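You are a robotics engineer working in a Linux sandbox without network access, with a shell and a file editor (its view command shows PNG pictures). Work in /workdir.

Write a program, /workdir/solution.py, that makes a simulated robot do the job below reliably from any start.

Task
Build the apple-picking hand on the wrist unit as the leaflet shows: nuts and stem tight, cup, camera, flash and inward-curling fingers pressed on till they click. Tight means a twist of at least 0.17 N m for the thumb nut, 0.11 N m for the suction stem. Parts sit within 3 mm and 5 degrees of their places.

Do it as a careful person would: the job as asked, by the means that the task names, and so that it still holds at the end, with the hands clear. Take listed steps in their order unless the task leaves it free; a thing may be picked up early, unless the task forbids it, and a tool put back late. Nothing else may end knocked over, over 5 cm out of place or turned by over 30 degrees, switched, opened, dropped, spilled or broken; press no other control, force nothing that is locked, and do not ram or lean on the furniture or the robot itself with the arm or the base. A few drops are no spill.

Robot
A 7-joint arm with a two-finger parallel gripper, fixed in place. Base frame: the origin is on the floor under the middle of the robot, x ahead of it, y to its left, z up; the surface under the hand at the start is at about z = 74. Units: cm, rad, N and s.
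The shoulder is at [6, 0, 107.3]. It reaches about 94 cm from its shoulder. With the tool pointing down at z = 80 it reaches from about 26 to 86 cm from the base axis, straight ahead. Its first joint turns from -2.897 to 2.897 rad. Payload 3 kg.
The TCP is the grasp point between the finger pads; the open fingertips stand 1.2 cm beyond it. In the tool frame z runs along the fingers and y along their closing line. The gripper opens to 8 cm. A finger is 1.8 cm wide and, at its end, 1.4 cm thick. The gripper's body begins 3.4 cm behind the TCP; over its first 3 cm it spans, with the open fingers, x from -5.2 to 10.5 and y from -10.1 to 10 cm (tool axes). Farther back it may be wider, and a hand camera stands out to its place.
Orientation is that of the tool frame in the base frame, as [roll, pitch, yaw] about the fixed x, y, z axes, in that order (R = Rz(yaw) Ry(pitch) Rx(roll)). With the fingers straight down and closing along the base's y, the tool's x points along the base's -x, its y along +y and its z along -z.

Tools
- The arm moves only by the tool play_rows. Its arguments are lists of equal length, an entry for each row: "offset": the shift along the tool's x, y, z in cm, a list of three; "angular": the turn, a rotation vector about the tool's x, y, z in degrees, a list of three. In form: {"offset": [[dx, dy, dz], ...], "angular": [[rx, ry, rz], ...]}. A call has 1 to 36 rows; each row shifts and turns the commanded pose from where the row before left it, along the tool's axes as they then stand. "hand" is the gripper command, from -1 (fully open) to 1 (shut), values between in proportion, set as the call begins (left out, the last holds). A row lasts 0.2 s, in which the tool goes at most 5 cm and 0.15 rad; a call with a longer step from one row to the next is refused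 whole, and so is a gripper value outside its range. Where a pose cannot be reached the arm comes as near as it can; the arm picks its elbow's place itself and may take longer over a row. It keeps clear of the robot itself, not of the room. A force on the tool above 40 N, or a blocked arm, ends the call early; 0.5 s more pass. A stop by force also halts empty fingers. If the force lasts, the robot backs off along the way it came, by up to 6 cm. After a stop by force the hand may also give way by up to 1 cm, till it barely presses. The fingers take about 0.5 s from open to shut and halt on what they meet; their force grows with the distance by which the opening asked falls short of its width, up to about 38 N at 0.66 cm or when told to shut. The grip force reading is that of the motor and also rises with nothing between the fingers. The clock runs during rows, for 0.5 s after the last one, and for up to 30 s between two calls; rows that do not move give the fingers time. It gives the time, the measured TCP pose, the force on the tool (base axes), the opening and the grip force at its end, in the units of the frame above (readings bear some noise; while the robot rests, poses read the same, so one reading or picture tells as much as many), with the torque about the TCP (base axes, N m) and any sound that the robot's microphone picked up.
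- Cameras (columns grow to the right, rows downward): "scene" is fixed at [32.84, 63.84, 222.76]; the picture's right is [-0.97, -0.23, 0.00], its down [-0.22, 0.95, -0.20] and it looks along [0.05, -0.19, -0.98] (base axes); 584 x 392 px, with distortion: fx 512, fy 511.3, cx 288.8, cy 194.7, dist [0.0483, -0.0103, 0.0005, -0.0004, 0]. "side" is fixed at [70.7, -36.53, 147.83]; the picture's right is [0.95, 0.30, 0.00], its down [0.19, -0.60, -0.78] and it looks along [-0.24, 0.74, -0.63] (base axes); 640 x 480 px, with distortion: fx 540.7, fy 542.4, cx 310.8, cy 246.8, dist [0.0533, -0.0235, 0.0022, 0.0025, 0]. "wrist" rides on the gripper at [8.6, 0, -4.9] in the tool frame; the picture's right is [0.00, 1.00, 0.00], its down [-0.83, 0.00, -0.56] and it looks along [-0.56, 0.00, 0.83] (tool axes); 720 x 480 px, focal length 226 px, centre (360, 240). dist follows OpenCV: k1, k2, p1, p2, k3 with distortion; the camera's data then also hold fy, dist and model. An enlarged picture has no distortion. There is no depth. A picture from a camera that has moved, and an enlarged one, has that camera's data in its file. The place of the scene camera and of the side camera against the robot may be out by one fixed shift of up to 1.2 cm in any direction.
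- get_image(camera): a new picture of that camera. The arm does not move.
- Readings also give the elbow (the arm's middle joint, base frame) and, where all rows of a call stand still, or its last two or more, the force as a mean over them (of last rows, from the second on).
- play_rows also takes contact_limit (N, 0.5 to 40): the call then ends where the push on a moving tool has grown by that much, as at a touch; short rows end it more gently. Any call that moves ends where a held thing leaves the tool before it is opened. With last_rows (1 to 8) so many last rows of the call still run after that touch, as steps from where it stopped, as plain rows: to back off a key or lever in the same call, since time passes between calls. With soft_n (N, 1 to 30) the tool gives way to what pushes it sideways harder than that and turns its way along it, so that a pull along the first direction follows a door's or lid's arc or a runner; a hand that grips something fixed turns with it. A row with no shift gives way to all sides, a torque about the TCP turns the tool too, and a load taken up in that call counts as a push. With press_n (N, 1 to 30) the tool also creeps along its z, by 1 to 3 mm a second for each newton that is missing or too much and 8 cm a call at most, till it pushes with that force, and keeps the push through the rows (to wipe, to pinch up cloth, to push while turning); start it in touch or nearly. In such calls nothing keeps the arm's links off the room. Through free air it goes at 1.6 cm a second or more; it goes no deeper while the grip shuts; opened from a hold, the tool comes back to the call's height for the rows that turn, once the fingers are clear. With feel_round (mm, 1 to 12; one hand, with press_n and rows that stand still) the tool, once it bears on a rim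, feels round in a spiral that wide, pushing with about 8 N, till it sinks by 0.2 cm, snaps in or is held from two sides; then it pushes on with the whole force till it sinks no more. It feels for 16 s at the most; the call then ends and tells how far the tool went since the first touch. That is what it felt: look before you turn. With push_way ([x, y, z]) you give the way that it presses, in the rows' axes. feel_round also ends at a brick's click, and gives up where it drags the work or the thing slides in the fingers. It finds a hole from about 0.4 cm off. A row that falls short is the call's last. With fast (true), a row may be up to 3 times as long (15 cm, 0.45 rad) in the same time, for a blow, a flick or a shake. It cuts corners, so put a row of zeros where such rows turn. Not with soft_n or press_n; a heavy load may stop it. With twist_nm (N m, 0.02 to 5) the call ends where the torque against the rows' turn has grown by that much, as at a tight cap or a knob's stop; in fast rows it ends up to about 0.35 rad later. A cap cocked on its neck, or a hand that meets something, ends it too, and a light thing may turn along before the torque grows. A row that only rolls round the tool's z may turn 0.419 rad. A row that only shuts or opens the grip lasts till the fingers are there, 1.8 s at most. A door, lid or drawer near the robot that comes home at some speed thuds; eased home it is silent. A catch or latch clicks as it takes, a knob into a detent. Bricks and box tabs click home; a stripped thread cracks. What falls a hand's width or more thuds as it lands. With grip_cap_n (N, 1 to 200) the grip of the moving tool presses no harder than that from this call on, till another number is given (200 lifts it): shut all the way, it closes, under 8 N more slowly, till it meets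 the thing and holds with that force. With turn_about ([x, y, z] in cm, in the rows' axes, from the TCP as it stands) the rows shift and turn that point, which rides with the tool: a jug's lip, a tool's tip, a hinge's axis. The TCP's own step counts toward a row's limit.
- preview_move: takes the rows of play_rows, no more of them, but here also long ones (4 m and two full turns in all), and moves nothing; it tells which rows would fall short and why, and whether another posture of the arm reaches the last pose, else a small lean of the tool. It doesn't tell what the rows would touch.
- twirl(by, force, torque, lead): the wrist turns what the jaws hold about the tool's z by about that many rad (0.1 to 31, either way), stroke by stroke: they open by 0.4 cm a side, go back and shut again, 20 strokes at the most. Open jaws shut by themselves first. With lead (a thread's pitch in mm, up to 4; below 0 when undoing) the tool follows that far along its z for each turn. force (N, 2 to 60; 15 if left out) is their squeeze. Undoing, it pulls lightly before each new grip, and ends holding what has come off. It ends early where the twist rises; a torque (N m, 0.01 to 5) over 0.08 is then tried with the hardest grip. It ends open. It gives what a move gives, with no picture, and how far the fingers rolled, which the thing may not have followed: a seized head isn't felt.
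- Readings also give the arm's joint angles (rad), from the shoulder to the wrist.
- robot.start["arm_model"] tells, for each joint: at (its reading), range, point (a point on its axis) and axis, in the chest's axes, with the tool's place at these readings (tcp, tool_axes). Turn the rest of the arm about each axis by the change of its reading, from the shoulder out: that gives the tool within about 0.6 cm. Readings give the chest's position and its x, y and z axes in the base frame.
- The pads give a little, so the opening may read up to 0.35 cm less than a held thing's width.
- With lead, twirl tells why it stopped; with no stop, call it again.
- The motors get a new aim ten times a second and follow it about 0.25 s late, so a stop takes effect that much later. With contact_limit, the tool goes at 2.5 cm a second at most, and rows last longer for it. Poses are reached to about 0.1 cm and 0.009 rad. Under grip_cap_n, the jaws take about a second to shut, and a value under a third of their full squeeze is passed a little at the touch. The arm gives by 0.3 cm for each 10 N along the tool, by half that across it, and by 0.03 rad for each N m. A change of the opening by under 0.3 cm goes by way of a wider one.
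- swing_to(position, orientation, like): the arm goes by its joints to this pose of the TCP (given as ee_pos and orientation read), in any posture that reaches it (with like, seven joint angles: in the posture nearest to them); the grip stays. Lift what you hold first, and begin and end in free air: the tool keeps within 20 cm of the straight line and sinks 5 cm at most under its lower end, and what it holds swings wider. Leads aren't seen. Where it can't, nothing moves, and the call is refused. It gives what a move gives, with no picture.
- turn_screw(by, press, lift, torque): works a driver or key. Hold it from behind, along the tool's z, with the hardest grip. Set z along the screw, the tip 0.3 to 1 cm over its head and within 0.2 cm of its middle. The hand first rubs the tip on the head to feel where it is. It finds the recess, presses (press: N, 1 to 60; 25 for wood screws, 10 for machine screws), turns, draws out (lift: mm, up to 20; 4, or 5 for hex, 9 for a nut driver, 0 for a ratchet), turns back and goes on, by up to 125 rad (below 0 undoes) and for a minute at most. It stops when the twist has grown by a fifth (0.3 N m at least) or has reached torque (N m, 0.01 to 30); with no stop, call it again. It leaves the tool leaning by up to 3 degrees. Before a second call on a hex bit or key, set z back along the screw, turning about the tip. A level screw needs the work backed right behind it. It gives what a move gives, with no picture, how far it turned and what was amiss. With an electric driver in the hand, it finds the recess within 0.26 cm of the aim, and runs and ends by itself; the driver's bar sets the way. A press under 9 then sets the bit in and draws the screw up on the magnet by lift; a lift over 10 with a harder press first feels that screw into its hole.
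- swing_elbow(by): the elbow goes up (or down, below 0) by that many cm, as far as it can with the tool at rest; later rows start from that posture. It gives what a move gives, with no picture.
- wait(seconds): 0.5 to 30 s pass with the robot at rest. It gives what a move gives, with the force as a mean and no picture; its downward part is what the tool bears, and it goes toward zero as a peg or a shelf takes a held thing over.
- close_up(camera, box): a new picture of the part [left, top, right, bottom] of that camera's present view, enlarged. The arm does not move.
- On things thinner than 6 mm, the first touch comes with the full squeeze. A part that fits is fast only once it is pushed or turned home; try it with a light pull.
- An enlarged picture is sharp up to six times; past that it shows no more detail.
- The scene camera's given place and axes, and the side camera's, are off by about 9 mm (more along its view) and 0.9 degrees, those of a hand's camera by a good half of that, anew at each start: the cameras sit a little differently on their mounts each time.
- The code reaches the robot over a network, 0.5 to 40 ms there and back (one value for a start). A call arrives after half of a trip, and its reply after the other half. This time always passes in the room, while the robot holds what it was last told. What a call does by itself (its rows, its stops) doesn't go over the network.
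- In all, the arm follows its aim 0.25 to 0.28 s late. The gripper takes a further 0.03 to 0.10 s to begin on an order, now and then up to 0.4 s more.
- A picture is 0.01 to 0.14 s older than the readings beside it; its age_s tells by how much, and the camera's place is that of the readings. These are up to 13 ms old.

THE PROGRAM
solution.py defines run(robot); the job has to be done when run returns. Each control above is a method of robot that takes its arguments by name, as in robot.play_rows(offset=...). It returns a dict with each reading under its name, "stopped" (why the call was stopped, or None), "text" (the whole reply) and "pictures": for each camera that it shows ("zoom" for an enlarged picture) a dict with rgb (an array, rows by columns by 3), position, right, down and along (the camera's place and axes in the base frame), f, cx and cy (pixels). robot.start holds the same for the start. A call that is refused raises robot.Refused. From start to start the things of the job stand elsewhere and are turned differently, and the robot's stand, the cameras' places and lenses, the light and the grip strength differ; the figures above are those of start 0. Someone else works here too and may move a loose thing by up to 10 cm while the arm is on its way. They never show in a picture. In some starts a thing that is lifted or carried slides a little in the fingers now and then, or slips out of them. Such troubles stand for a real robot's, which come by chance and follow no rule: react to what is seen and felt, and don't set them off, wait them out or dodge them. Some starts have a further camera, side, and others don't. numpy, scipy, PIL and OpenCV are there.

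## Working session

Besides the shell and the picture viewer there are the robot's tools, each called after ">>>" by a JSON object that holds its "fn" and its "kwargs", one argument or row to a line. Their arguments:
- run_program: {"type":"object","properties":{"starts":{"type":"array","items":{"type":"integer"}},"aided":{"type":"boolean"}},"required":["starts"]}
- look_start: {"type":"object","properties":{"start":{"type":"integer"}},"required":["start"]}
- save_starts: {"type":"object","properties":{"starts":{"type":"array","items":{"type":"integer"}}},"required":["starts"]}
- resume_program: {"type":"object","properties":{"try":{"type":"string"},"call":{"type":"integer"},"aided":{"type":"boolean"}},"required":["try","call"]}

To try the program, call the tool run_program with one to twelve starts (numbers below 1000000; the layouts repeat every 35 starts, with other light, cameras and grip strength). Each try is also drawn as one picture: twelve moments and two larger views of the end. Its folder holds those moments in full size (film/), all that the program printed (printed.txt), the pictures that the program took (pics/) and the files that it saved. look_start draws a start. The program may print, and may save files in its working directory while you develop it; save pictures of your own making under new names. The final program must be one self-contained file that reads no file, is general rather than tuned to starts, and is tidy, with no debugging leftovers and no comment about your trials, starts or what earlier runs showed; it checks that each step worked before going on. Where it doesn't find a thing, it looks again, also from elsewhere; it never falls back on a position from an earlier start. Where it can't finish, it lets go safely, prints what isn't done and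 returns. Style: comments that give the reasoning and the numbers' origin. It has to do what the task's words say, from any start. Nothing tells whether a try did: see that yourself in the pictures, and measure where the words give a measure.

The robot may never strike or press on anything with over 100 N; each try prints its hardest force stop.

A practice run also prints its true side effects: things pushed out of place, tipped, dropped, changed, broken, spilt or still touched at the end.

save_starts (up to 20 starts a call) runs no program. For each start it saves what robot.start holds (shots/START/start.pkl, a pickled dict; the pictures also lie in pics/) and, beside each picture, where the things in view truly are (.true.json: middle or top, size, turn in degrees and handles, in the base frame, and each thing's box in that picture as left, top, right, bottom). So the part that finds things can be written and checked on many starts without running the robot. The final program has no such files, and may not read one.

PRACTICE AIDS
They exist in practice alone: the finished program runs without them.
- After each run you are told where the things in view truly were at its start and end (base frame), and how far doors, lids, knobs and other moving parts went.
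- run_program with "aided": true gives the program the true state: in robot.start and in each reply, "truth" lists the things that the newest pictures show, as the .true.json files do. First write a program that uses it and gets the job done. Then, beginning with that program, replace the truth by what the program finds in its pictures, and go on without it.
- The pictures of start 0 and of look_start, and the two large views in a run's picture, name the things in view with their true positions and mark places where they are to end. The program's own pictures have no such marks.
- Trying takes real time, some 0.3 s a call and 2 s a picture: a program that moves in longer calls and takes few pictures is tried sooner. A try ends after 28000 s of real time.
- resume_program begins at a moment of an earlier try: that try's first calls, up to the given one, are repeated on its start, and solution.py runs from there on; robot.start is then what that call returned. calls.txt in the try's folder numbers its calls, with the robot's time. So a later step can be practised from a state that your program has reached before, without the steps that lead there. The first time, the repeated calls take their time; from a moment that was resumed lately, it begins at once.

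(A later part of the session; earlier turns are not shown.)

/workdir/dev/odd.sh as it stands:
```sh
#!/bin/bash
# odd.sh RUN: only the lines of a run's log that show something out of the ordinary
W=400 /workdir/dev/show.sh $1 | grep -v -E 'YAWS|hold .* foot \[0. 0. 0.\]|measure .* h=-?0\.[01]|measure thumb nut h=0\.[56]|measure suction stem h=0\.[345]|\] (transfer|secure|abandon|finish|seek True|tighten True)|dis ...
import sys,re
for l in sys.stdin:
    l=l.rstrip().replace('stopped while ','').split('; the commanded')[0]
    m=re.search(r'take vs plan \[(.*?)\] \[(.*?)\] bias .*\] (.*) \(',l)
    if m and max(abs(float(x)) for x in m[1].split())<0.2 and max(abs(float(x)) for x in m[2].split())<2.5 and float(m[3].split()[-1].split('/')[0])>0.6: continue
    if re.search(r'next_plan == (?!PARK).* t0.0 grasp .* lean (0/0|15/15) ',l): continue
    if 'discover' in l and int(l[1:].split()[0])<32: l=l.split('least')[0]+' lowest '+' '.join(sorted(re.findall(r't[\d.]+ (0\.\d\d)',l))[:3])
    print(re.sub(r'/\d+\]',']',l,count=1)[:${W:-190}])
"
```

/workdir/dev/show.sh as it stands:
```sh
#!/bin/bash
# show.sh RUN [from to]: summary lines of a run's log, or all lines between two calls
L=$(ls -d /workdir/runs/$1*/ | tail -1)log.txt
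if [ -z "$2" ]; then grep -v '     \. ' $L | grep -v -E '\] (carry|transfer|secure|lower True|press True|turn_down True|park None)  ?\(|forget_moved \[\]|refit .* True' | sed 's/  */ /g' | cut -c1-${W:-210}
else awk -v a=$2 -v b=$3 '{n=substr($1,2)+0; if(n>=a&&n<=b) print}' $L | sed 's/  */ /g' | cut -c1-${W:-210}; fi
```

>>> {"fn": "run_program", "kwargs": {
  "starts": [3,10,13,15,16,17],
  "aided": true
}}

```text
start 3: the program ran to its end; ended at 2231 s after 1417 calls; force stops 0; side effects: hand finger on the floor; picture: runs/017_start3/film.png
truly, at the start (base frame, cm): drive gear middle [56.4, 60.0, 74.8], turned -154.0 degrees; knuckle block middle [7.8, 66.8, 75.9], turned -114.0 degrees; knuckle block middle [36.1, 37.1, 75.9], turned -35.0 degrees; knuckle block middle [38.8, 58.8, 75.9], turned -92.0 degrees; three-armed cover middle [45.3, 77.0, 75.1], turned 104.0 degrees; thumb nut middle [40.9, 32.0, 75.2], turned -163.0 degrees; thumb nut middle [84.7, 33.8, 75.2], turned 56.0 degrees; thumb nut middle [66.4, 20.0, 75.2], turned -82.0 degrees; suction stem middle [52.7, 65.0, 75.6], turned -85.0 degrees; suction cup middle [27.0, 52.9, 75.4], turned -151.0 degrees; fruit camera middle [62.0, 29.0, 75.6], turned 130.0 degrees; flash head middle [57.9, 52.9, 75.6], turned 93.0 degrees; curved finger middle [54.2, 36.7, 80.2], turned -83.0 degrees; curved finger middle [52.6, 17.1, 79.4], turned -94.0 degrees; curved finger middle [47.7, 26.3, 79.4], turned 47.0 degrees
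truly, at the end (base frame, cm): drive gear middle [51.6, 44.5, 80.6], turned 47.0 degrees; knuckle block middle [52.6, 40.8, 81.7], turned -75.0 degrees; knuckle block middle [54.2, 47.1, 81.7], turned 46.0 degrees; knuckle block middle [48.1, 45.4, 81.7], turned 165.0 degrees; three-armed cover middle [50.7, 43.7, 82.5], turned -46.0 degrees; thumb nut middle [56.3, 43.3, 83.3], turned 176.0 degrees; thumb nut middle [48.2, 41.1, 83.3], turned -65.0 degrees; thumb nut middle [50.4, 49.2, 83.3], turned -98.0 degrees; suction stem middle [51.6, 44.5, 85.3], turned 173.0 degrees; suction cup middle [51.6, 44.5, 87.4], turned 148.0 degrees; fruit camera middle [44.8, 51.4, 80.3], turned -45.0 degrees; flash head middle [58.5, 37.7, 80.2], turned 53.0 degrees; curved finger middle [54.7, 47.7, 87.6], turned 46.0 degrees; curved finger middle [47.3, 45.7, 87.6], turned 165.0 degrees; curved finger middle [30.2, 14.2, 1.4], turned -156.0 degrees
drive gear: dropped on purpose
knuckle block: dropped on purpose
knuckle block: a knuckle block had to be found again
thumb nut: dropped on purpose
suction cup: dropped on purpose
fruit camera: stopped while travelling: stopped in row 10: the held thing left the tool; the commanded pose is now the measured one
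curved finger: stopped while lifting: stopped in row 1: the force on the tool changed by as much as was asked; the commanded pose now lies on the row's line, as far along as the tool got
curved finger: dropped on purpose
curved finger: a curved finger had to be found again
No curved finger can be reached.
The hand is built.
robot 2231 s, real 3974 s, cpu 993 s, 1417 calls, 246 pictures

start 10: the program ran to its end; ended at 1333 s after 862 calls; force stops 0; side effects: none; picture: runs/017_start10/film.png
truly, at the start (base frame, cm): drive gear middle [76.1, -18.0, 74.8], turned 50.0 degrees; knuckle block middle [60.9, -29.4, 75.9], turned -77.0 degrees; knuckle block middle [52.1, 18.0, 75.9], turned -104.0 degrees; knuckle block middle [76.7, -0.4, 75.9], turned -48.0 degrees; three-armed cover middle [75.7, 27.0, 75.1], turned -23.0 degrees; thumb nut middle [44.7, -10.5, 75.2], turned 159.0 degrees; thumb nut middle [64.1, -23.1, 75.2], turned -155.0 degrees; thumb nut middle [64.4, -40.9, 75.2], turned -134.0 degrees; suction stem middle [49.5, 24.9, 75.6], turned 118.0 degrees; suction cup middle [50.6, 10.7, 75.4], turned -176.0 degrees; fruit camera middle [54.4, -32.8, 75.6], turned 26.0 degrees; flash head middle [47.2, -26.0, 75.6], turned 94.0 degrees; curved finger middle [52.7, -45.2, 79.4], turned 28.0 degrees; curved finger middle [80.9, -44.1, 79.4], turned -112.0 degrees; curved finger middle [63.6, -49.4, 79.4], turned 129.0 degrees
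truly, at the end (base frame, cm): drive gear middle [63.0, -10.0, 80.6], turned 67.0 degrees; knuckle block middle [61.2, -6.7, 81.7], turned 120.0 degrees; knuckle block middle [61.2, -13.2, 81.7], turned -121.0 degrees; knuckle block middle [66.6, -10.0, 81.7], turned -1.0 degrees; three-armed cover middle [61.7, -10.0, 82.5], turned -90.0 degrees; thumb nut middle [65.4, -5.8, 83.3], turned 102.0 degrees; thumb nut middle [65.4, -14.2, 83.3], turned 136.0 degrees; thumb nut middle [58.2, -10.0, 83.3], turned 162.0 degrees; suction stem middle [63.0, -10.0, 85.3], turned 77.0 degrees; suction cup middle [63.0, -10.0, 87.4], turned 154.0 degrees; fruit camera middle [63.0, -0.3, 80.3], turned -90.0 degrees; flash head middle [63.0, -19.7, 80.2], turned 139.0 degrees; curved finger middle [67.4, -10.0, 87.6], turned 0.0 degrees; curved finger middle [60.8, -6.1, 87.6], turned 119.0 degrees; curved finger middle [60.8, -13.8, 87.6], turned -121.0 degrees
knuckle block: dropped on purpose
three-armed cover: dropped on purpose
suction stem: dropped on purpose
fruit camera: dropped on purpose
curved finger: dropped on purpose
The hand is built.
robot 1333 s, real 2104 s, cpu 264 s, 862 calls, 140 pictures

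start 13: the program ran to its end; ended at 2115 s after 1128 calls; force stops 0; side effects: none; picture: runs/017_start13/film.png
truly, at the start (base frame, cm): drive gear middle [80.1, -20.1, 74.8], turned 150.0 degrees; knuckle block middle [48.9, -57.4, 75.9], turned 63.0 degrees; knuckle block middle [63.4, -17.9, 75.9], turned 35.0 degrees; knuckle block middle [61.6, -0.7, 75.9], turned 33.0 degrees; three-armed cover middle [74.4, -32.8, 75.1], turned 40.0 degrees; thumb nut middle [37.9, -22.1, 75.2], turned -45.0 degrees; thumb nut middle [45.0, -61.0, 75.2], turned -161.0 degrees; thumb nut middle [36.4, -32.8, 75.2], turned -147.0 degrees; suction stem middle [55.3, -27.2, 75.6], turned 128.0 degrees; suction cup middle [59.3, -45.4, 75.4], turned 74.0 degrees; fruit camera middle [53.1, -53.2, 75.6], turned 30.0 degrees; flash head middle [31.6, -42.8, 75.6], turned -137.0 degrees; curved finger middle [34.9, -39.7, 79.4], turned 48.0 degrees; curved finger middle [34.0, -80.2, 79.4], turned -109.0 degrees; curved finger middle [27.3, -53.3, 79.4], turned -2.0 degrees
truly, at the end (base frame, cm): drive gear middle [44.5, -44.6, 80.6], turned 106.0 degrees; knuckle block middle [47.3, -47.3, 81.7], turned -45.0 degrees; knuckle block middle [45.5, -41.0, 81.7], turned 75.0 degrees; knuckle block middle [40.9, -45.6, 81.7], turned -165.0 degrees; three-armed cover middle [44.3, -45.8, 82.5], turned -15.0 degrees; thumb nut middle [41.2, -41.1, 83.3], turned -97.0 degrees; thumb nut middle [49.2, -43.3, 83.3], turned -173.0 degrees; thumb nut middle [43.3, -49.2, 83.3], turned -101.0 degrees; suction stem middle [44.6, -44.5, 85.3], turned 99.0 degrees; suction cup middle [44.6, -44.5, 87.4], turned 120.0 degrees; fruit camera middle [51.4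, -37.7, 80.3], turned -135.0 degrees; flash head middle [37.7, -51.4, 80.2], turned 152.0 degrees; curved finger middle [45.7, -40.3, 87.6], turned 74.0 degrees; curved finger middle [40.2, -45.8, 87.6], turned -164.0 degrees; curved finger middle [47.8, -47.8, 87.6], turned -45.0 degrees
drive gear: dropped on purpose
knuckle block: dropped on purpose
thumb nut: a thumb nut had to be found again
thumb nut: dropped on purpose
flash head: dropped on purpose
curved finger: dropped on purpose
curved finger: a curved finger had to be found again
curved finger: a curved finger had to be found again
curved finger: a curved finger had to be found again
curved finger: a curved finger had to be found again
curved finger: a curved finger had to be found again
curved finger: a curved finger had to be found again
curved finger: a curved finger had to be found again
curved finger: a curved finger had to be found again
curved finger: a curved finger had to be found again
curved finger: a curved finger had to be found again
curved finger: a curved finger had to be found again
curved finger: the curved finger is not seen in the fingers
The hand is built.
robot 2115 s, real 3124 s, cpu 613 s, 1128 calls, 220 pictures

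start 15: the program ran to its end; ended at 1681 s after 1144 calls; force stops 0; side effects: none; picture: runs/017_start15/film.png
truly, at the start (base frame, cm): drive gear middle [66.4, 10.2, 74.8], turned -6.0 degrees; knuckle block middle [52.3, 14.4, 75.9], turned 129.0 degrees; knuckle block middle [90.2, -7.4, 75.9], turned -67.0 degrees; knuckle block middle [59.4, 35.7, 75.9], turned 48.0 degrees; three-armed cover middle [87.0, 12.8, 75.1], turned 85.0 degrees; thumb nut middle [54.5, -32.7, 75.2], turned 168.0 degrees; thumb nut middle [68.9, -37.8, 75.2], turned 148.0 degrees; thumb nut middle [90.8, -19.5, 75.2], turned 35.0 degrees; suction stem middle [72.5, 7.9, 75.6], turned -134.0 degrees; suction cup middle [67.8, 17.4, 75.4], turned 151.0 degrees; fruit camera middle [60.4, 2.5, 75.6], turned 1.0 degrees; flash head middle [58.4, -20.8, 75.6], turned 73.0 degrees; curved finger middle [85.2, -0.8, 79.4], turned -84.0 degrees; curved finger middle [68.5, -24.6, 79.4], turned -124.0 degrees; curved finger middle [64.1, -17.2, 79.4], turned 13.0 degrees
truly, at the end (base frame, cm): drive gear middle [73.0, -5.0, 80.6], turned -66.0 degrees; knuckle block middle [76.6, -5.0, 81.7], turned 1.0 degrees; knuckle block middle [71.1, -1.7, 81.7], turned 120.0 degrees; knuckle block middle [71.1, -8.3, 81.7], turned -119.0 degrees; three-armed cover middle [71.8, -5.1, 82.5], turned -90.0 degrees; thumb nut middle [68.2, -5.0, 83.3], turned 162.0 degrees; thumb nut middle [75.4, -0.8, 83.3], turned 143.0 degrees; thumb nut middle [75.4, -9.2, 83.3], turned 33.0 degrees; suction stem middle [73.0, -5.0, 85.3], turned -14.0 degrees; suction cup middle [73.0, -5.0, 87.4], turned 136.0 degrees; fruit camera middle [73.0, 4.7, 80.3], turned 90.0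 degrees; flash head middle [73.0, -14.7, 80.2], turned 133.0 degrees; curved finger middle [70.7, -9.0, 87.6], turned -119.0 degrees; curved finger middle [70.7, -1.0, 87.6], turned 120.0 degrees; curved finger middle [77.4, -5.0, 87.6], turned 3.0 degrees
knuckle block: stopped while lifting: stopped in row 1: the held thing left the tool; the commanded pose is now the measured one
knuckle block: stopped while travelling: stopped in row 7: the held thing left the tool; the commanded pose is now the measured one
knuckle block: dropped on purpose
three-armed cover: stopped while rising: stopped in row 2: the held thing left the tool; the commanded pose is now the measured one
thumb nut: dropped on purpose
suction cup: dropped on purpose
fruit camera: dropped on purpose
curved finger: dropped on purpose
The hand is built.
robot 1681 s, real 2419 s, cpu 217 s, 1144 calls, 168 pictures

start 16: the program ran to its end; ended at 1632 s after 1100 calls; force stops 1, the hardest at 40 N; side effects: none; picture: runs/017_start16/film.png
truly, at the start (base frame, cm): drive gear middle [43.0, 61.7, 74.8], turned 100.0 degrees; knuckle block middle [35.9, 64.4, 75.9], turned 39.0 degrees; knuckle block middle [39.0, 39.0, 75.9], turned -123.0 degrees; knuckle block middle [30.1, 37.3, 75.9], turned -137.0 degrees; three-armed cover middle [53.0, 55.1, 75.1], turned 156.0 degrees; thumb nut middle [63.0, 13.2, 75.2], turned 119.0 degrees; thumb nut middle [92.3, 5.7, 75.2], turned -157.0 degrees; thumb nut middle [69.1, -2.3, 75.2], turned 145.0 degrees; suction stem middle [36.1, 25.6, 75.6], turned 169.0 degrees; suction cup middle [28.3, 52.6, 75.4], turned 174.0 degrees; fruit camera middle [67.4, 42.4, 75.6], turned -52.0 degrees; flash head middle [71.9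, 5.4, 75.6], turned -163.0 degrees; curved finger middle [84.8, 6.3, 79.4], turned 18.0 degrees; curved finger middle [67.6, 28.1, 79.4], turned -50.0 degrees; curved finger middle [77.5, 22.7, 80.6], turned -56.0 degrees
truly, at the end (base frame, cm): drive gear middle [55.2, 34.0, 80.6], turned 73.0 degrees; knuckle block middle [56.1, 30.3, 81.7], turned -75.0 degrees; knuckle block middle [57.8, 36.7, 81.7], turned 45.0 degrees; knuckle block middle [51.4, 34.9, 81.7], turned 165.0 degrees; three-armed cover middle [56.3, 33.6, 82.5], turned 75.0 degrees; thumb nut middle [59.8, 32.7, 83.3], turned 139.0 degrees; thumb nut middle [51.8, 30.5, 83.3], turned 89.0 degrees; thumb nut middle [53.9, 38.6, 83.3], turned 148.0 degrees; suction stem middle [55.2, 33.9, 85.3], turned -144.0 degrees; suction cup middle [55.2, 33.9, 87.4], turned 144.0 degrees; fruit camera middle [48.3, 40.8, 80.3], turned -45.0 degrees; flash head middle [62.0, 27.1, 80.2], turned 138.0 degrees; curved finger middle [58.4, 37.3, 87.6], turned 45.0 degrees; curved finger middle [56.3, 29.5, 87.6], turned -75.0 degrees; curved finger middle [50.6, 35.1, 87.6], turned 164.0 degrees; peg board middle [78.2, 20.7, 75.1], turned -40.0 degrees
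knuckle block: dropped on purpose
three-armed cover: dropped on purpose
suction stem: dropped on purpose
suction stem: a suction stem had to be found again
flash head: dropped on purpose
curved finger: dropped on purpose
curved finger: stopped while travelling: stopped in row 4: the force on the tool passed its limit at 40 N (the readings are from after the stop); the commanded pose is now the measured one
curved finger: the curved finger has shifted
The hand is built.
robot 1632 s, real 2732 s, cpu 375 s, 1100 calls, 172 pictures

start 17: the program ran to its end; ended at 1763 s after 1004 calls; force stops 0; side effects: hand cup on the floor; picture: runs/017_start17/film.png
truly, at the start (base frame, cm): drive gear middle [34.6, 55.7, 74.8], turned 137.0 degrees; knuckle block middle [61.5, 60.0, 75.9], turned -49.0 degrees; knuckle block middle [52.5, 49.9, 75.9], turned -84.0 degrees; knuckle block middle [45.1, 44.5, 75.9], turned 36.0 degrees; three-armed cover middle [34.7, 69.4, 75.1], turned -41.0 degrees; thumb nut middle [64.4, 29.5, 75.2], turned -42.0 degrees; thumb nut middle [75.4, 15.4, 75.2], turned -145.0 degrees; thumb nut middle [72.5, 5.6, 75.2], turned 37.0 degrees; suction stem middle [56.0, 62.1, 75.6], turned -101.0 degrees; suction cup middle [43.9, 52.2, 75.4], turned 68.0 degrees; fruit camera middle [45.6, 36.5, 75.6], turned -128.0 degrees; flash head middle [65.3, 21.3, 75.6], turned 174.0 degrees; curved finger middle [78.8, 6.1, 79.4], turned -71.0 degrees; curved finger middle [70.2, 52.2, 79.4], turned 88.0 degrees; curved finger middle [93.3, 14.1, 79.4], turned 170.0 degrees
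truly, at the end (base frame, cm): drive gear middle [62.2, 41.0, 80.6], turned 107.0 degrees; knuckle block middle [63.2, 37.4, 81.7], turned -75.0 degrees; knuckle block middle [64.8, 43.5, 81.7], turned 45.0 degrees; knuckle block middle [58.7, 42.0, 81.7], turned 165.0 degrees; three-armed cover middle [61.3, 40.1, 82.5], turned -45.0 degrees; thumb nut middle [61.0, 45.6, 83.3], turned 104.0 degrees; thumb nut middle [58.8, 37.6, 83.3], turned 179.0 degrees; thumb nut middle [66.9, 39.8, 83.3], turned 73.0 degrees; suction stem middle [62.2, 41.0, 85.3], turned 146.0 degrees; suction cup middle [-74.0, 59.1, 1.8], turned 12.0 degrees; fruit camera middle [55.4, 47.9, 80.3], turned 136.0 degrees; flash head middle [69.1, 34.1, 80.2], turned -141.0 degrees; curved finger middle [65.4, 44.1, 87.6], turned 45.0 degrees; curved finger middle [57.9, 42.2, 87.6], turned 165.0 degrees; curved finger middle [71.2, -1.2, 74.9], turned -50.0 degrees
knuckle block: dropped on purpose
thumb nut: dropped on purpose
thumb nut: a thumb nut had to be found again
suction cup: dropped on purpose
No suction cup was found.
fruit camera: dropped on purpose
curved finger: dropped on purpose
curved finger: a curved finger had to be found again
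curved finger: the curved finger is not seen in the fingers
No curved finger can be reached.
The hand is built.
robot 1763 s, real 3019 s, cpu 748 s, 1004 calls, 238 pictures
```

```bash
cd /workdir; for s in 3 17; do echo "== $s"; W=230 dev/odd.sh 017_start$s | grep -v -E 'tighten|hold .* foot'; done
```

```text
== 3
[26 35] discover  lowest 0.69 0.71 0.74
[26 35] survey unit [51.63 44.57 74. ] -44.98 mount [-0.16 0.11 -0.73] [-3.52 3.38 3.47] missing [] (213s)
[36 80] take vs plan [ 0.02 -0.01 0.02] [-0.09 0.11 -0. ] bias [ 0.09 -0. -0.03] [-0. 6.46 0. ] 0.55/1.0 0.56/1.0 0.57/1.0 (1s)
[41 87] DROPPED drive gear from [-4.04 7.15 12.57] y150.0 t0.0 to []
[73 127] refit flash head False [0. 0. 0.] 0.0 0.79/4.7 0.78/4.6 0.77/5.3 0.76/5.8 0.14/6.2 0.18/6.3
[73 127] forget_moved ['flash head'] 0.73/4.9 0.70/6.7 0.70/6.0 0.68/2.0 0.65/3.0 0.73/3.0 0.65/4.2 0.64/3.7 0.65/4.6 (1s)
[73 127] discover least 0.58 h head [-0.02 10.78 0. ] y45.0 t0.0 0.73 (9s)
[73 127] discover least 0.47 e gear [-3.55 10.77 0. ] y45.0 t0.0 0.66 (3s)
[83 157] take vs plan [ 0.11 -0.03 0.01] [-0.04 0.1 0.27] bias [ 0.14 0. -0.12] [0. 8.09 0. ] 0.55/1.0 0.56/1.0 0.52/1.0 (1s)
[97 177] measure drive gear h=0.24 [-0.12 -0.04 5.8 ] y176.3 t0.0 d=[-0.11 0.06 0. ] 0.65/0.8 0.61/0.8 0.62/0.8 (0s)
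[136 234] DROPPED knuckle block from [-19.22 1.12 12.44] y-48.0 t0.0 to ['[-46.72 -15.26 1.9 ] y-114.0 t0', '[0.03 3.61 7.7 ] y46.0 t0', '[-19.49 1.49 1.9 ] y-92.0 t0']
[142 244] discover least 0.58 block [-19.57 1.49 0. ] y-48.6 t0.0 0.72 (1s)
[146 252] refit knuckle block False [0. 0. 0.] 0.0 0.00/1.0
[153 264] discover least 0.58 block [-13.68 0.18 0. ] y-44.7 t0.0 0.71 (1s)
[153 264] take TROUBLE a knuckle block had to be found again
[223 382] next_plan == three-armed cover from [-28.01 17.46 0. ] y59.4 t0.0 grasp [ 0.42 -0.42 2.49] lean 30/30 cost 0.9+3.9+2.4 open 4.3 laden 1 to [0. 0. 7.45] y150.0 t0.0 (1s)
[264 442] DROPPED thumb nut from [ 2.05 -10.63 12.4 ] y135.0 t0.2 to ['[ 2.14 -10.68 1.2 ] y-163.0 t0', '[31. 15.76 1.2 ] y56.0 t0', '[27.81 -6.94 1.2 ] y-82.0 t0']
[270 453] discover least 0.58 mb nut [ 2.14 -10.7 0. ] y45.0 t0.0 0.79 (1s)
[594 888] turn_down False (1s)
[639 940] next_plan == thumb nut from [30.94 15.81 0. ] y45.0 t0.0 grasp [0.3 0. 2.32] lean 30/30 cost 0.2+3.7+2.4 open 4.0 laden 1 to [ 0. -4.8 8.63] y150.0 t0.0 (1s)
[836 1190] turn_down False (1s)
[1034 1442] DROPPED suction cup from [-9.4 -4.64 12.4 ] y135.2 t0.3 to ['[-22.82 -4.23 1.5 ] y-170.0 t62']
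[1040 1453] discover least 0.47 on cup [-21.57 -4.58 0.92] y158.7 t61.6 0.68 (3s)
[1040 1453] next_plan == suction cup from [-21.57 -4.58 0.92] y158.7 t61.6 grasp [-0.08 0. 2.69] lean 47/15 cost 0.1+3.2+1.5 open 5.2 laden 1 to [ 0. 0. 11.84] y135.0 t0.0 (0s)
[1073 1504] take vs plan [-0.29 -0.02 -0.07] [-0. 0. -0.08] bias [ 0.06 0. -0.02] [-0. 0.54 -0. ] 0.84/1.0 0.84/1.0 (1s)
[1075 1508] carry TROUBLE travelling: stopped in row 10: the held thing left the tool
[1081 1519] discover least 0.58 camera [13.6 -3.03 0. ] y145.8 t0.0 0.66 (2s)
[1099 1548] carry REPLAN fruit camera from [-9.8 -0.08 7.2 ] y0.1 t0.1 grasp [0.04 0. 2.91] lean -1/2 cost 0.0+0.0+0.6 open 0.0 laden 0 to [-9.7 0. 4.6] y0.0 t0.0 (1s)
[1125 1588] take vs plan [-0.21 0.01 0.07] [0.02 0.18 0. ] bias [ 0.14 0. -0.2 ] [-0. -1.1 0. ] 0.67/1.0 0.67/1.0 0.76/1.0 (1s)
[1159 1632] take TROUBLE lifting: stopped in row 1: the force on the tool changed by as much as was asked
[1159 1632] next_plan == curved finger from [ 7.32 -3.76 0.86] y-35.9 t0.1 grasp [0.2 0. 9.4] lean 0/0 cost 0.0+3.1+0.3 open 3.4 laden 1 to [0.03 4.5 8.2 ] y90.0 t0.0 (0s)
[1174 1647] DROPPED curved finger from [ 7.36 -3.66 12.47] y-36.3 t0.3 to ['[ 12.25 -12.02 1. ] y-80.0 t91', '[ 20.1 -18.74 5.4 ] y-94.0 t0', '[ 6.31 -36.63 -72.6 ] y-156.0 t86']
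[1206 1715] refit curved finger False [0. 0. 0.] 0.0 0.18/4.4 0.19/4.3
[1206 1715] forget_moved ['curved finger'] 0.63/3.8 (0s)
[1206 1715] discover least 0.58 finger [15.33 -7.62 0.99] y-35.4 t90.0 0.67; finger [-14.04 27.53 0.99] y-72.4 t87.4 0.74 (99s)
[1206 1715] next_plan == PARK curved finger from [ 20.08 -18.72 0. ] y-48.2 t0.0 grasp [0.2 0. 9.4] lean 0/0 cost 0.0+0.3+0.0 open 3.4 laden 1 to [ 35.35 -16.97 0. ] y-90.0 t0.0 (13s)
[1229 1778] refit curved finger False [0. 0. 0.] 0.0 0.03/1.0
[1236 1790] discover least 0.58 finger [ 38.19 -15.27 0.99] y-129.7 t87.4 0.82 (9s)
[1236 1790] park TROUBLE a curved finger had to be found again
[1236 1790] next_plan == PARK curved finger from [15.33 -7.62 0.99] y-35.4 t90.0 grasp [0.84 0.9 5. ] lean 0/0 cost 2.3+0.9+0.7 open 2.6 laden 1 to [-32.1 -18.37 0.99] y105.0 t90.0 (4s)
[1258 1837] next_plan == PARK curved finger from [-32.03 -18.29 0.99] y106.8 t90.0 grasp [0.89 1.04 5.6 ] lean 30/60 cost 2.4+2.6+3.9 open 2.6 laden 1 to [-32.53 -16.97 0. ] y120.0 t0.0 (1s)
[1305 1907] next_plan == PARK curved finger from [ 38.19 -15.27 0.99] y-129.7 t87.4 grasp [0.9 0. 5.8] lean 27/60 cost 1.0+3.5+3.9 open 3.4 laden 1 to [ 39.6 -15.58 0. ] y135.0 t0.0 (39s)
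[1351 2005] measure curved finger h=0.21 [-4. -2.35 8.2 ] y-151.9 t0.0 d=[-0.16 -0.01 0. ] 0.72/0.8 0.72/0.8 0.37/0.9 (0s)
[1383 2095] discover least 0.47 finger [15.08 43.65 0.99] y-108.7 t87.4 0.61 (94s)
[1415 2196] discover least 0.47 finger [14.45 41.2 0.99] y-108.4 t87.4 0.54 (71s)
[1415 2196] next_plan None (486s)
[1416 2196] GAVE UP curved finger ['[-0.04 4.39 13.6 ] y46.0 t0', '[-3.86 -2.26 13.6 ] y165.0 t0', '[ 6.31 -36.63 -72.6 ] y-156.0 t86']
== 17
[26 33] discover  lowest 0.72 0.77 0.80
[26 33] survey unit [62.22 41.04 73.99] -44.97 mount [ 0.59 -0.17 -0.41] [-5.5 -5.85 2.57] missing [] (107s)
[50 99] next_plan == PARK knuckle block from [-13.21 -0.58 0. ] y-39.4 t0.0 grasp [ 0. -0.6 2.04] lean 30/30 cost 2.6+4.9+2.4 open 5.2 laden 2 to [-50.92 -15.53 0. ] y-75.0 t0.0 (3s)
[97 172] measure knuckle block h=-0.24 [0.03 3.58 5.8 ] y89.4 t0.0 d=[-0.14 -0.18 0. ] 0.73/0.7 (0s)
[116 200] carry REPLAN knuckle block from [-3.21 -1.88 8.73] y-149.8 t0.1 grasp [ 1.08 -0.04 2.45] lean -1/0 cost 0.0+0.0+0.9 open 0.0 laden 0 to [-3.29 -1.9 5.8 ] y-150.0 t0.0 (4s)
[124 210] next_plan == PARK knuckle block from [-13.93 12.95 0. ] y-3.5 t0.0 grasp [ 0. -0.6 2.04] lean 30/30 cost 2.6+5.5+2.4 open 4.4 laden 1 to [-50.92 -15.53 0. ] y-75.0 t0.0 (2s)
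[163 268] DROPPED knuckle block from [-12.98 -5.92 12.24] y-29.9 t0.2 to ['[-12.86 -5.97 1.91] y-75.0 t0', '[0.02 3.64 7.71] y44.0 t0', '[-3.31 -1.95 7.71] y164.0 t0']
[169 279] discover least 0.58 block [-12.86 -5.99 0. ] y-30.1 t0.0 0.76 (1s)
[237 374] DROPPED thumb nut from [ 7.06 -1.9 12.31] y134.8 t0.3 to ['[25.54 -5.78 1.21] y-23.0 t90', '[ 29.92 -10.03 1.21] y-151.0 t0', '[ 32.32 -17.8 1.21] y37.0 t0']
[243 386] discover least 0.58 mb nut [25.02 -4.56 1.21] y-68.4 t90.0 0.84 (6s)
[243 386] next_plan == PARK thumb nut from [27.46 -8.78 0. ] y45.0 t0.0 grasp [0. 0. 1.8] lean 0/0 cost 0.0+0.0+0.0 open 4.0 laden 1 to [-41.02 -14.12 0. ] y165.0 t0.0 (2s)
[245 397] refit thumb nut False [0. 0. 0.] 0.0 0.01/1.0 0.01/1.0
[245 397] forget_moved ['thumb nut'] 0.71/1.0 0.78/1.0 0.76/1.0 0.51/1.0 0.83/1.0 (0s)
[251 408] discover least 0.58 mb nut [29.87 -9.97 0. ] y45.0 t0.0 0.89 (1s)
[251 408] take TROUBLE a thumb nut had to be found again
[251 408] next_plan == PARK thumb nut from [ 32.3 -17.79 0. ] y45.0 t0.0 grasp [0. 0. 2.4] lean 0/0 cost 0.2+0.5+0.0 open 4.0 laden 1 to [-41.02 -14.12 0. ] y165.0 t0.0 (3s)
[378 602] next_plan == PARK curved finger from [ 36.4 -12.99 0. ] y-26.9 t0.0 grasp [0.2 0. 9.4] lean 0/0 cost 0.0+0.2+0.0 open 3.4 laden 1 to [-41.01 -14.12 0. ] y165.0 t0.0 (3s)
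[400 638] next_plan == PARK thumb nut from [25.02 -4.56 1.21] y-68.4 t90.0 grasp [0.78 0. 2.25] lean 30/50 cost 0.7+2.6+4.3 open 4.0 laden 1 to [ 4.03 -17.03 0.11] y-165.0 t10.0 (1s)
[691 1099] DROPPED suction cup from [-12.52 -2.87 12.37] y149.9 t0.0 to ['[-95.19 -68.44 -72.29] y-163.0 t82']
[723 1139] rummage suction cup False False (3s)
[723 1139] rummage suction cup False False (1s)
[723 1139] seek False (17s)
[723 1139] next_plan None (0s)
[724 1139] GAVE UP suction cup ['[-109.13 -83.5 -72.19] y12.0 t88']
[739 1176] DROPPED fruit camera from [ -8.95 -10.51 12.55] y-82.5 t0.3 to ['[ -8.97 -10.57 1.61] y-128.0 t0']
[745 1186] discover least 0.58 camera [ -8.92 -10.59 0. ] y97.5 t0.0 0.83 (1s)
[847 1320] next_plan == curved finger from [41.02 2.89 0. ] y-145.6 t0.0 grasp [0.35 0. 9.66] lean 30/30 cost 0.1+4.1+2.4 open 3.4 laden 1 to [ 3.9 -2.28 8.2 ] y-30.0 t0.0 (1s)
[857 1335] take vs plan [ 0.12 -0.04 -0.23] [ 0.26 -0. 0.44] bias [-0.03 -0. -0.02] [ 0. -1.15 0. ] 0.74/1.0 0.80/1.0 (1s)
[862 1341] DROPPED curved finger from [41.02 2.95 12.39] y-146.0 t0.5 to ['[ 0.09 4.41 13.61] y45.0 t0', '[-3.87 -2.23 13.61] y165.0 t0', '[43.78 -2.4 1.01] y162.0 t91']
[868 1351] discover least 0.58 finger [41.37 2.39 0.99] y-153.4 t90.0 0.76 (16s)
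[868 1351] next_plan == ROUGH curved finger from [41.37 2.39 0.99] y-153.4 t90.0 grasp [ 0.9 -1.22 9.15] lean 20/20 cost 1.9+2.8+1.9 open 7.0 laden 1 to [ 28.8 -13.85 0.99] y-108.4 t90.0 (12s)
[885 1406] discover least 0.58 finger [48.16 7.01 0.99] y157.3 t90.0 0.72 (13s)
[885 1406] take TROUBLE a curved finger had to be found again
[885 1406] next_plan == ROUGH curved finger from [48.16 7.01 0.99] y157.3 t90.0 grasp [ 0.35 -1. 9.34] lean 40/40 cost 3.8+5.5+3.2 open 6.3 laden 1 to [ 38.92 -17.67 0.99] y67.3 t90.0 (10s)
[895 1444] take vs plan [ 0.02 0. -0.02] [ 0. -0. -0.] bias [0. 0. 0.] [0. 0. 0.] 0.08/0.7 0.05/0.7 0.15/0.8 0.04/0.7 0.25/0.8 0.07/0.7 (1s)
[899 1454] carry TROUBLE the curved finger is not seen in the fingers
[938 1528] discover least 0.58 finger [14.8 47.3 0.99] y-103.8 t90.0 0.76 (106s)
[970 1629] discover least 0.58 finger [18.82 43.09 0.99] y-102.6 t87.4 0.74 (108s)
[1002 1728] discover least 0.58 finger [14.79 47.27 0.99] y-105.0 t90.0 0.74 (113s)
[1002 1728] next_plan None (368s)
[1003 1728] GAVE UP curved finger ['[ 0.09 4.41 13.61] y45.0 t0', '[-3.87 -2.23 13.61] y165.0 t0', '[ 36.21 -23.53 0.91] y-50.0 t90']
```

```bash
cd /workdir && for s in 13 16; do echo "== $s"; W=230 dev/odd.sh 017_start$s | grep -v -E 'tighten|hold .* foot|turn_down'; done; cat dev/t_b.py dev/rv.py
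```

```text
== 13
[26 31] discover  lowest 0.70 0.70 0.72
[26 31] survey unit [ 44.55 -44.53 74.03] -134.95 mount [ 0.07 -0.23 0.67] [ 7.15 -1.39 -5.15] missing [] (100s)
[41 84] DROPPED drive gear from [-42.45 7.94 12.59] y164.8 t0.1 to ['[-42.41 7.9 0.77] y150.0 t0']
[47 96] discover least 0.58 e gear [-42.46 7.95 0. ] y134.9 t0.0 0.65 (1s)
[131 217] DROPPED knuckle block from [-24.65 -11.95 12.52] y168.7 t0.1 to ['[-0.06 3.69 7.67] y-44.0 t0', '[-3.17 -1.82 7.67] y75.0 t0', '[-24.61 -11.91 1.87] y33.0 t0']
[137 228] discover least 0.58 block [-24.66 -11.97 0. ] y168.3 t0.0 0.72 (1s)
[418 638] refit thumb nut False [0. 0. 0.] 0.0 0.00/1.0
[425 651] discover least 0.58 mb nut [ -5.92 -22.41 0. ] y134.9 t0.0 0.86 (1s)
[425 651] take TROUBLE a thumb nut had to be found again
[440 675] DROPPED thumb nut from [ -1.78 -10.17 12.56] y150.0 t0.4 to ['[ -1.77 -10.17 1.17] y18.0 t0', '[-4.16 2.42 9.27] y-173.0 t0', '[4.18 2.42 9.27] y-102.0 t0']
[446 686] discover least 0.58 mb nut [ -1.78 -10.14 0. ] y134.9 t0.0 0.89 (1s)
[648 980] next_plan == PARK fruit camera from [ 0.1 12.16 0. ] y164.7 t0.0 grasp [0. 0. 2.] lean 0/0 cost 0.0+0.3+0.0 open 4.1 laden 1 to [-32.53 0.03 0. ] y-105.1 t0.0 (3s)
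[710 1074] DROPPED flash head from [ 8.74 -5.17 12.48] y-30.1 t0.2 to ['[14.36 -4.95 1.57] y1.0 t180']
[716 1082] discover least 0.58 h head [14.34 -4.92 3.27] y-45.1 t0.0 0.87 (3s)
[716 1082] next_plan == PARK curved finger from [18.42 -6.02 0. ] y133.0 t0.0 grasp [0.2 0. 9.4] lean 0/0 cost 0.0+0.1+0.0 open 3.4 laden 1 to [ 32.51 -17.01 0. ] y89.9 t0.0 (11s)
[738 1123] next_plan == PARK flash head from [14.34 -4.92 3.27] y-45.1 t0.0 grasp [-0.85 0. 1.15] lean 45/35 cost 0.4+3.2+4.3 open 4.4 laden 1 to [-25.33 -16.53 1.92] y14.9 t80.0 (4s)
[748 1142] take vs plan [-0.14 -0.02 0.19] [-0.48 -5.21 -0.12] bias [ 0. -0. -0.] [-0. 0.4 0. ] 0.90/1.0 0.89/1.0 (1s)
[752 1154] carry REPLAN PARK flash head from [-25.27 -16.39 3.87] y12.8 t82.1 grasp [-0.8 0.01 0.99] lean -1/30 cost 0.0+0.0+3.7 open 0.0 laden 0 to [-25.33 -16.53 1.92] y14.5 t80.0 (1s)
[760 1162] next_plan == PARK flash head from [-25.33 -16.51 1.38] y-165.7 t90.0 grasp [-0.64 0. 2.64] lean 45/35 cost 0.3+3.3+3.9 open 4.4 laden 1 to [-26.61 -16.87 0.24] y-165.1 t10.0 (1s)
[831 1264] next_plan == curved finger from [ 3.39 -10.31 0. ] y-177.2 t0.0 grasp [0.2 0. 9.4] lean 30/30 cost 0.0+2.5+2.5 open 3.4 laden 1 to [-3.85 -2.25 8.2 ] y-150.0 t0.0 (1s)
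[854 1295] next_plan == curved finger from [32.7 17.78 0. ] y26.0 t0.0 grasp [-0.25 0. 10.18] lean 30/30 cost 0.3+3.2+2.3 open 3.4 laden 1 to [ 3.98 -2.23 8.2 ] y-30.0 t0.0 (0s)
[870 1315] DROPPED curved finger from [15.57 5.7 12.39] y-29.9 t0.3 to ['[-3.81 -2.17 13.57] y74.0 t0', '[13.73 0.22 0.97] y-150.0 t91', '[ 0.01 4.47 13.57] y-44.0 t0']
[876 1327] discover least 0.58 finger [15.22 5.42 0.99] y-15.7 t90.0 0.77 (19s)
[876 1327] next_plan == ROUGH curved finger from [15.22 5.42 0.99] y-15.7 t90.0 grasp [0.58 1.22 9.64] lean 20/20 cost 2.2+3.3+1.8 open 6.2 laden 1 to [ 28.22 -21. 0.99] y179.3 t90.0 (14s)
[893 1386] discover least 0.58 finger [12.08 8.83 0.99] y-3.4 t90.0 0.82 (19s)
[893 1386] take TROUBLE a curved finger had to be found again
[893 1386] next_plan == ROUGH curved finger from [12.08 8.83 0.99] y-3.4 t90.0 grasp [0.75 0.8 4.95] lean 0/0 cost 4.0+2.1+0.7 open 4.0 laden 2 to [ 24.67 -11.54 0.99] y41.6 t90.0 (15s)
[909 1442] discover least 0.58 finger [12.08 8.82 0.99] y-3.6 t90.0 0.81 (19s)
[909 1442] take TROUBLE a curved finger had to be found again
[909 1442] next_plan == ROUGH curved finger from [12.08 8.82 0.99] y-3.6 t90.0 grasp [0.76 0.8 4.96] lean 0/0 cost 3.9+5.1+0.6 open 4.0 laden 2 to [ 24.68 -11.53 0.99] y41.4 t90.0 (16s)
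[925 1498] discover least 0.58 finger [12.07 8.81 0.99] y-3.6 t90.0 0.81 (18s)
[925 1498] take TROUBLE a curved finger had to be found again
[925 1498] next_plan == ROUGH curved finger from [12.07 8.81 0.99] y-3.6 t90.0 grasp [0.76 0.8 4.96] lean 0/0 cost 3.9+8.1+0.6 open 4.0 laden 2 to [ 24.68 -11.53 0.99] y41.4 t90.0 (14s)
[941 1555] discover least 0.58 finger [12.08 8.83 0.99] y-3.6 t90.0 0.81 (18s)
[941 1555] take TROUBLE a curved finger had to be found again
[941 1555] next_plan == ROUGH curved finger from [12.08 8.83 0.99] y-3.6 t90.0 grasp [0.76 0.8 4.96] lean 0/0 cost 3.9+11.1+0.6 open 4.0 laden 2 to [ 24.68 -11.53 0.99] y41.4 t90.0 (14s)
[957 1611] discover least 0.58 finger [12.07 8.83 0.99] y-3.6 t90.0 0.80 (18s)
[957 1611] take TROUBLE a curved finger had to be found again
[957 1611] next_plan == ROUGH curved finger from [12.07 8.83 0.99] y-3.6 t90.0 grasp [0.76 1.3 4.96] lean 0/0 cost 4.8+13.5+0.6 open 4.0 laden 2 to [ 24.68 -11.53 0.99] y41.4 t90.0 (15s)
[973 1667] discover least 0.58 finger [12.08 8.81 0.99] y-3.7 t90.0 0.80 (20s)
[973 1667] take TROUBLE a curved finger had to be found again
[973 1667] next_plan == ROUGH curved finger from [12.08 8.81 0.99] y-3.7 t90.0 grasp [0.76 0.8 4.96] lean 0/0 cost 3.9+17.1+0.6 open 4.0 laden 2 to [ 24.69 -11.52 0.99] y41.3 t90.0 (19s)
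[989 1722] discover least 0.58 finger [12.08 8.84 0.99] y-3.6 t90.0 0.81 (21s)
[989 1722] take TROUBLE a curved finger had to be found again
[989 1722] next_plan == ROUGH curved finger from [12.08 8.84 0.99] y-3.6 t90.0 grasp [0.76 1.3 4.96] lean 0/0 cost 4.8+19.4+0.6 open 4.0 laden 2 to [ 24.68 -11.53 0.99] y41.4 t90.0 (15s)
[1005 1779] discover least 0.58 finger [12.08 8.84 0.99] y-3.6 t90.0 0.80 (18s)
[1005 1779] take TROUBLE a curved finger had to be found again
[1005 1779] next_plan == ROUGH curved finger from [12.08 8.84 0.99] y-3.6 t90.0 grasp [0.76 1.3 4.96] lean 0/0 cost 4.8+22.4+0.6 open 4.0 laden 2 to [ 24.68 -11.53 0.99] y41.4 t90.0 (15s)
[1021 1834] discover least 0.58 finger [12.09 8.84 0.99] y-3.6 t90.0 0.81 (17s)
[1021 1834] take TROUBLE a curved finger had to be found again
[1021 1834] next_plan == ROUGH curved finger from [12.09 8.84 0.99] y-3.6 t90.0 grasp [0.76 1.3 4.96] lean 0/0 cost 4.8+25.4+0.6 open 4.0 laden 2 to [ 24.68 -11.53 0.99] y41.4 t90.0 (14s)
[1037 1890] discover least 0.58 finger [12.09 8.82 0.99] y-3.6 t90.0 0.79 (16s)
[1037 1890] take TROUBLE a curved finger had to be found again
[1037 1890] next_plan == ROUGH curved finger from [12.09 8.82 0.99] y-3.6 t90.0 grasp [0.76 0.8 4.96] lean 0/0 cost 3.9+29.1+0.6 open 4.0 laden 2 to [ 24.68 -11.53 0.99] y41.4 t90.0 (13s)
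[1053 1946] discover least 0.58 finger [12.06 8.83 0.99] y-3.6 t90.0 0.81 (19s)
[1053 1946] take TROUBLE a curved finger had to be found again
[1053 1946] next_plan == ROUGH curved finger from [12.06 8.83 0.99] y-3.6 t90.0 grasp [0.55 0.75 7.53] lean 20/20 cost 3.4+3.9+2.6 open 5.2 laden 2 to [ 22.87 -15.25 0.99] y86.4 t90.0 (17s)
[1064 1992] take vs plan [-0.01 -0. 0.03] [ 0. -0. 0.] bias [0. 0. 0.] [0. 0. 0.] 0.06/0.2 0.03/0.3 0.00/0.0 0.08/0.1 0.00/0.0 0.05/0.3 (1s)
[1068 2002] carry TROUBLE the curved finger is not seen in the fingers
[1081 2033] discover least 0.58 finger [ 20.93 -11.76 0.99] y44.8 t90.0 0.83 (14s)
[1081 2033] next_plan == PARK curved finger from [ 20.93 -11.76 0.99] y44.8 t90.0 grasp [0.89 1.04 5.6 ] lean 30/60 cost 2.4+2.6+3.9 open 2.6 laden 1 to [ 26.85 -17. 0. ] y44.9 t0.0 (1s)
== 16
[27 44] discover  lowest 0.75 0.75 0.77
[27 44] discover  lowest 0.71 0.73
[27 44] survey unit [55.15 33.96 73.98] -45.01 mount [-0.5 0.37 0.09] [ -0.73 -11.68 2.3 ] missing [] (212s)
[67 136] DROPPED knuckle block from [-14.89 -7.93 12.62] y-77.4 t0.7 to ['[-35.14 7.91 1.92] y39.0 t0', '[-14.91 -7.93 1.92] y-122.0 t0', '[-20.07 -15.36 1.92] y-137.0 t0']
[74 151] discover least 0.58 block [-14.96 -7.9 0. ] y-77.1 t0.0 0.80 (1s)
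[130 237] take vs plan [-0.1 0.06 0.3 ] [ 0. -0. -1.65] bias [ 0.12 -0. -0.02] [-0. 0.88 -0. ] 0.80/1.0 0.79/1.0 (1s)
[134 244] carry REPLAN knuckle block from [ 3.26 -1.78 8.84] y-29.8 t0.1 grasp [0.9 0.03 3. ] lean -1/0 cost 0.0+0.0+0.1 open 0.0 laden 0 to [ 3.29 -1.9 5.8 ] y-30.0 t0.0 (0s)
[158 277] DROPPED three-armed cover from [-16.09 12.3 12.49] y-129.2 t0.2 to ['[-16.47 13.42 1.12] y156.0 t0']
[164 288] discover least 0.58 cover [-16.08 12.28 0. ] y110.9 t0.0 0.87 (2s)
[572 815] next_plan == PARK curved finger from [40.52 1.41 0. ] y63.3 t0.0 grasp [0.2 0. 9.4] lean 0/0 cost 0.0+1.4+0.1 open 3.4 laden 1 to [ 19.8 -15.56 0. ] y105.0 t0.0 (4s)
[594 849] next_plan == thumb nut from [46.25 6.23 0. ] y45.0 t0.0 grasp [0.3 0. 2.32] lean 30/30 cost 0.2+4.0+2.3 open 4.0 laden 1 to [ 0. -4.8 8.63] y135.0 t0.0 (1s)
[742 1062] DROPPED suction stem from [ -7.54 -19.3 12.59] y135.1 t0.2 to ['[ -7.49 -19.46 1.62] y169.0 t0']
[748 1074] discover least 0.58 n stem [ -7.48 -19.48 0. ] y45.0 t0.0 0.77 (1s)
[752 1081] refit suction stem False [0. 0. 0.] 0.0 0.00/1.0
[759 1093] discover least 0.58 n stem [-12.31 -21.08 0. ] y45.0 t0.0 0.76 (1s)
[759 1093] take TROUBLE a suction stem had to be found again
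[837 1212] next_plan == PARK fruit camera from [ 2.65 14.7 0. ] y172.5 t0.0 grasp [0. 0. 2.] lean 0/0 cost 0.0+0.4+0.0 open 4.1 laden 1 to [-32.53 -0. 0. ] y60.0 t0.0 (2s)
[855 1250] carry REPLAN PARK fruit camera from [-32.68 0.07 2.07] y59.8 t0.2 grasp [ 0.01 -0.05 4.1 ] lean -1/1 cost 0.0+0.0+0.1 open 0.0 laden 0 to [-32.53 -0. 0. ] y60.0 t0.0 (2s)
[903 1321] DROPPED flash head from [31.99 -8.22 12.61] y90.0 t0.4 to ['[31.97 -8.28 1.62] y-163.0 t0']
[909 1332] discover least 0.58 h head [31.99 -8.28 0. ] y45.0 t0.0 0.84 (1s)
[971 1416] DROPPED curved finger from [ 0.95 -0.08 20.51] y-150.2 t0.2 to ['[-0.06 4.66 13.62] y45.0 t0', '[ 0.93 -0.15 20.22] y164.0 t0', '[23.76 7.84 6.62] y-56.0 t0']
[972 1417] seek TROUBLE travelling: stopped in row 4: the force on the tool passed its limit at 40 N (the readings are from after the stop)
[976 1423] take TROUBLE the curved finger has shifted
[1026 1487] discover least 0.58 finger [27.53 -2.7 1.3 ] y64.5 t86.3 0.78 (91s)
[1026 1487] next_plan == PARK curved finger from [27.53 -2.7 1.3 ] y64.5 t86.3 grasp [-0.85 0. 8.49] lean 26/11 cost 1.2+4.7+1.3 open 2.6 laden 1 to [ 38.17 -20.77 0.99] y105.0 t85.9 (96s)
[1048 1554] next_plan == PARK curved finger from [ 38.08 -20.8 0.99] y104.6 t85.9 grasp [-0.32 0. 9.7 ] lean 26/60 cost 0.2+2.2+4.0 open 3.4 laden 1 to [ 39.61 -15.56 0. ] y135.0 t0.0 (1s)
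[1090 1617] carry REPLAN curved finger from [ 4. -2.26 11.17] y-29.9 t0.2 grasp [-0.11 -0.02 9.28] lean -1/2 cost 0.0+0.0+0.2 open 0.0 laden 0 to [ 4.03 -2.3 8.2 ] y-30.0 t0.0 (1s)
from rv import *
ims=[]
for a in sys.argv[1:]:
    run,calls=a.split(':'); R=Run(run)
    for c in calls.split(','):
        i=R.at(int(c)); r=R.rec[i]; T=R.things(i); h=[t for t,x in zip(T,r['things']) if x[3]]
        v=R.view(i)
        im=overlay([v],h,None,w=460)[0]; cv2.putText(im,'%s %d w%.2f'%(run,r['call'],r['width']),(3,14),0,0.5,(0,255,255),1); ims.append(im)
sheet(ims,'/tmp/o.png',4)
"""Replays a dev run's pictures: load(run) -> (data, lens, list of (record, View maker))"""
from dbg import *
K={k.name:k for k in PARTS+(UNIT,LEAFLET,PEG_BOARD)}
class Run:
    def __init__(s,run):
        s.d=pickle.load(open(sorted(glob.glob(f'/workdir/runs/{run}*/dev.pkl'))[-1],'rb')); s.rec=s.d['views']
        s.lens=Lens(s.d['mount'].copy(),list(s.d['offsets']))
    def view(s,i):
        r=s.rec[i]; p=dict(r['pic'],rgb=cv2.imdecode(r['pic']['rgb'],1)); return View(p,s.lens,r['width'],r['aim'])
    def at(s,call): return min(range(len(s.rec)),key=lambda i:abs(s.rec[i]['call']-call))
    def things(s,i): return [Thing(K[n],p.copy(),l) for n,p,l,h in s.rec[i]['things']]
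    def surveyed(s): return [Thing(K[n],p.copy(),l) for n,p,l in s.d['ck'][0]['things']]
```

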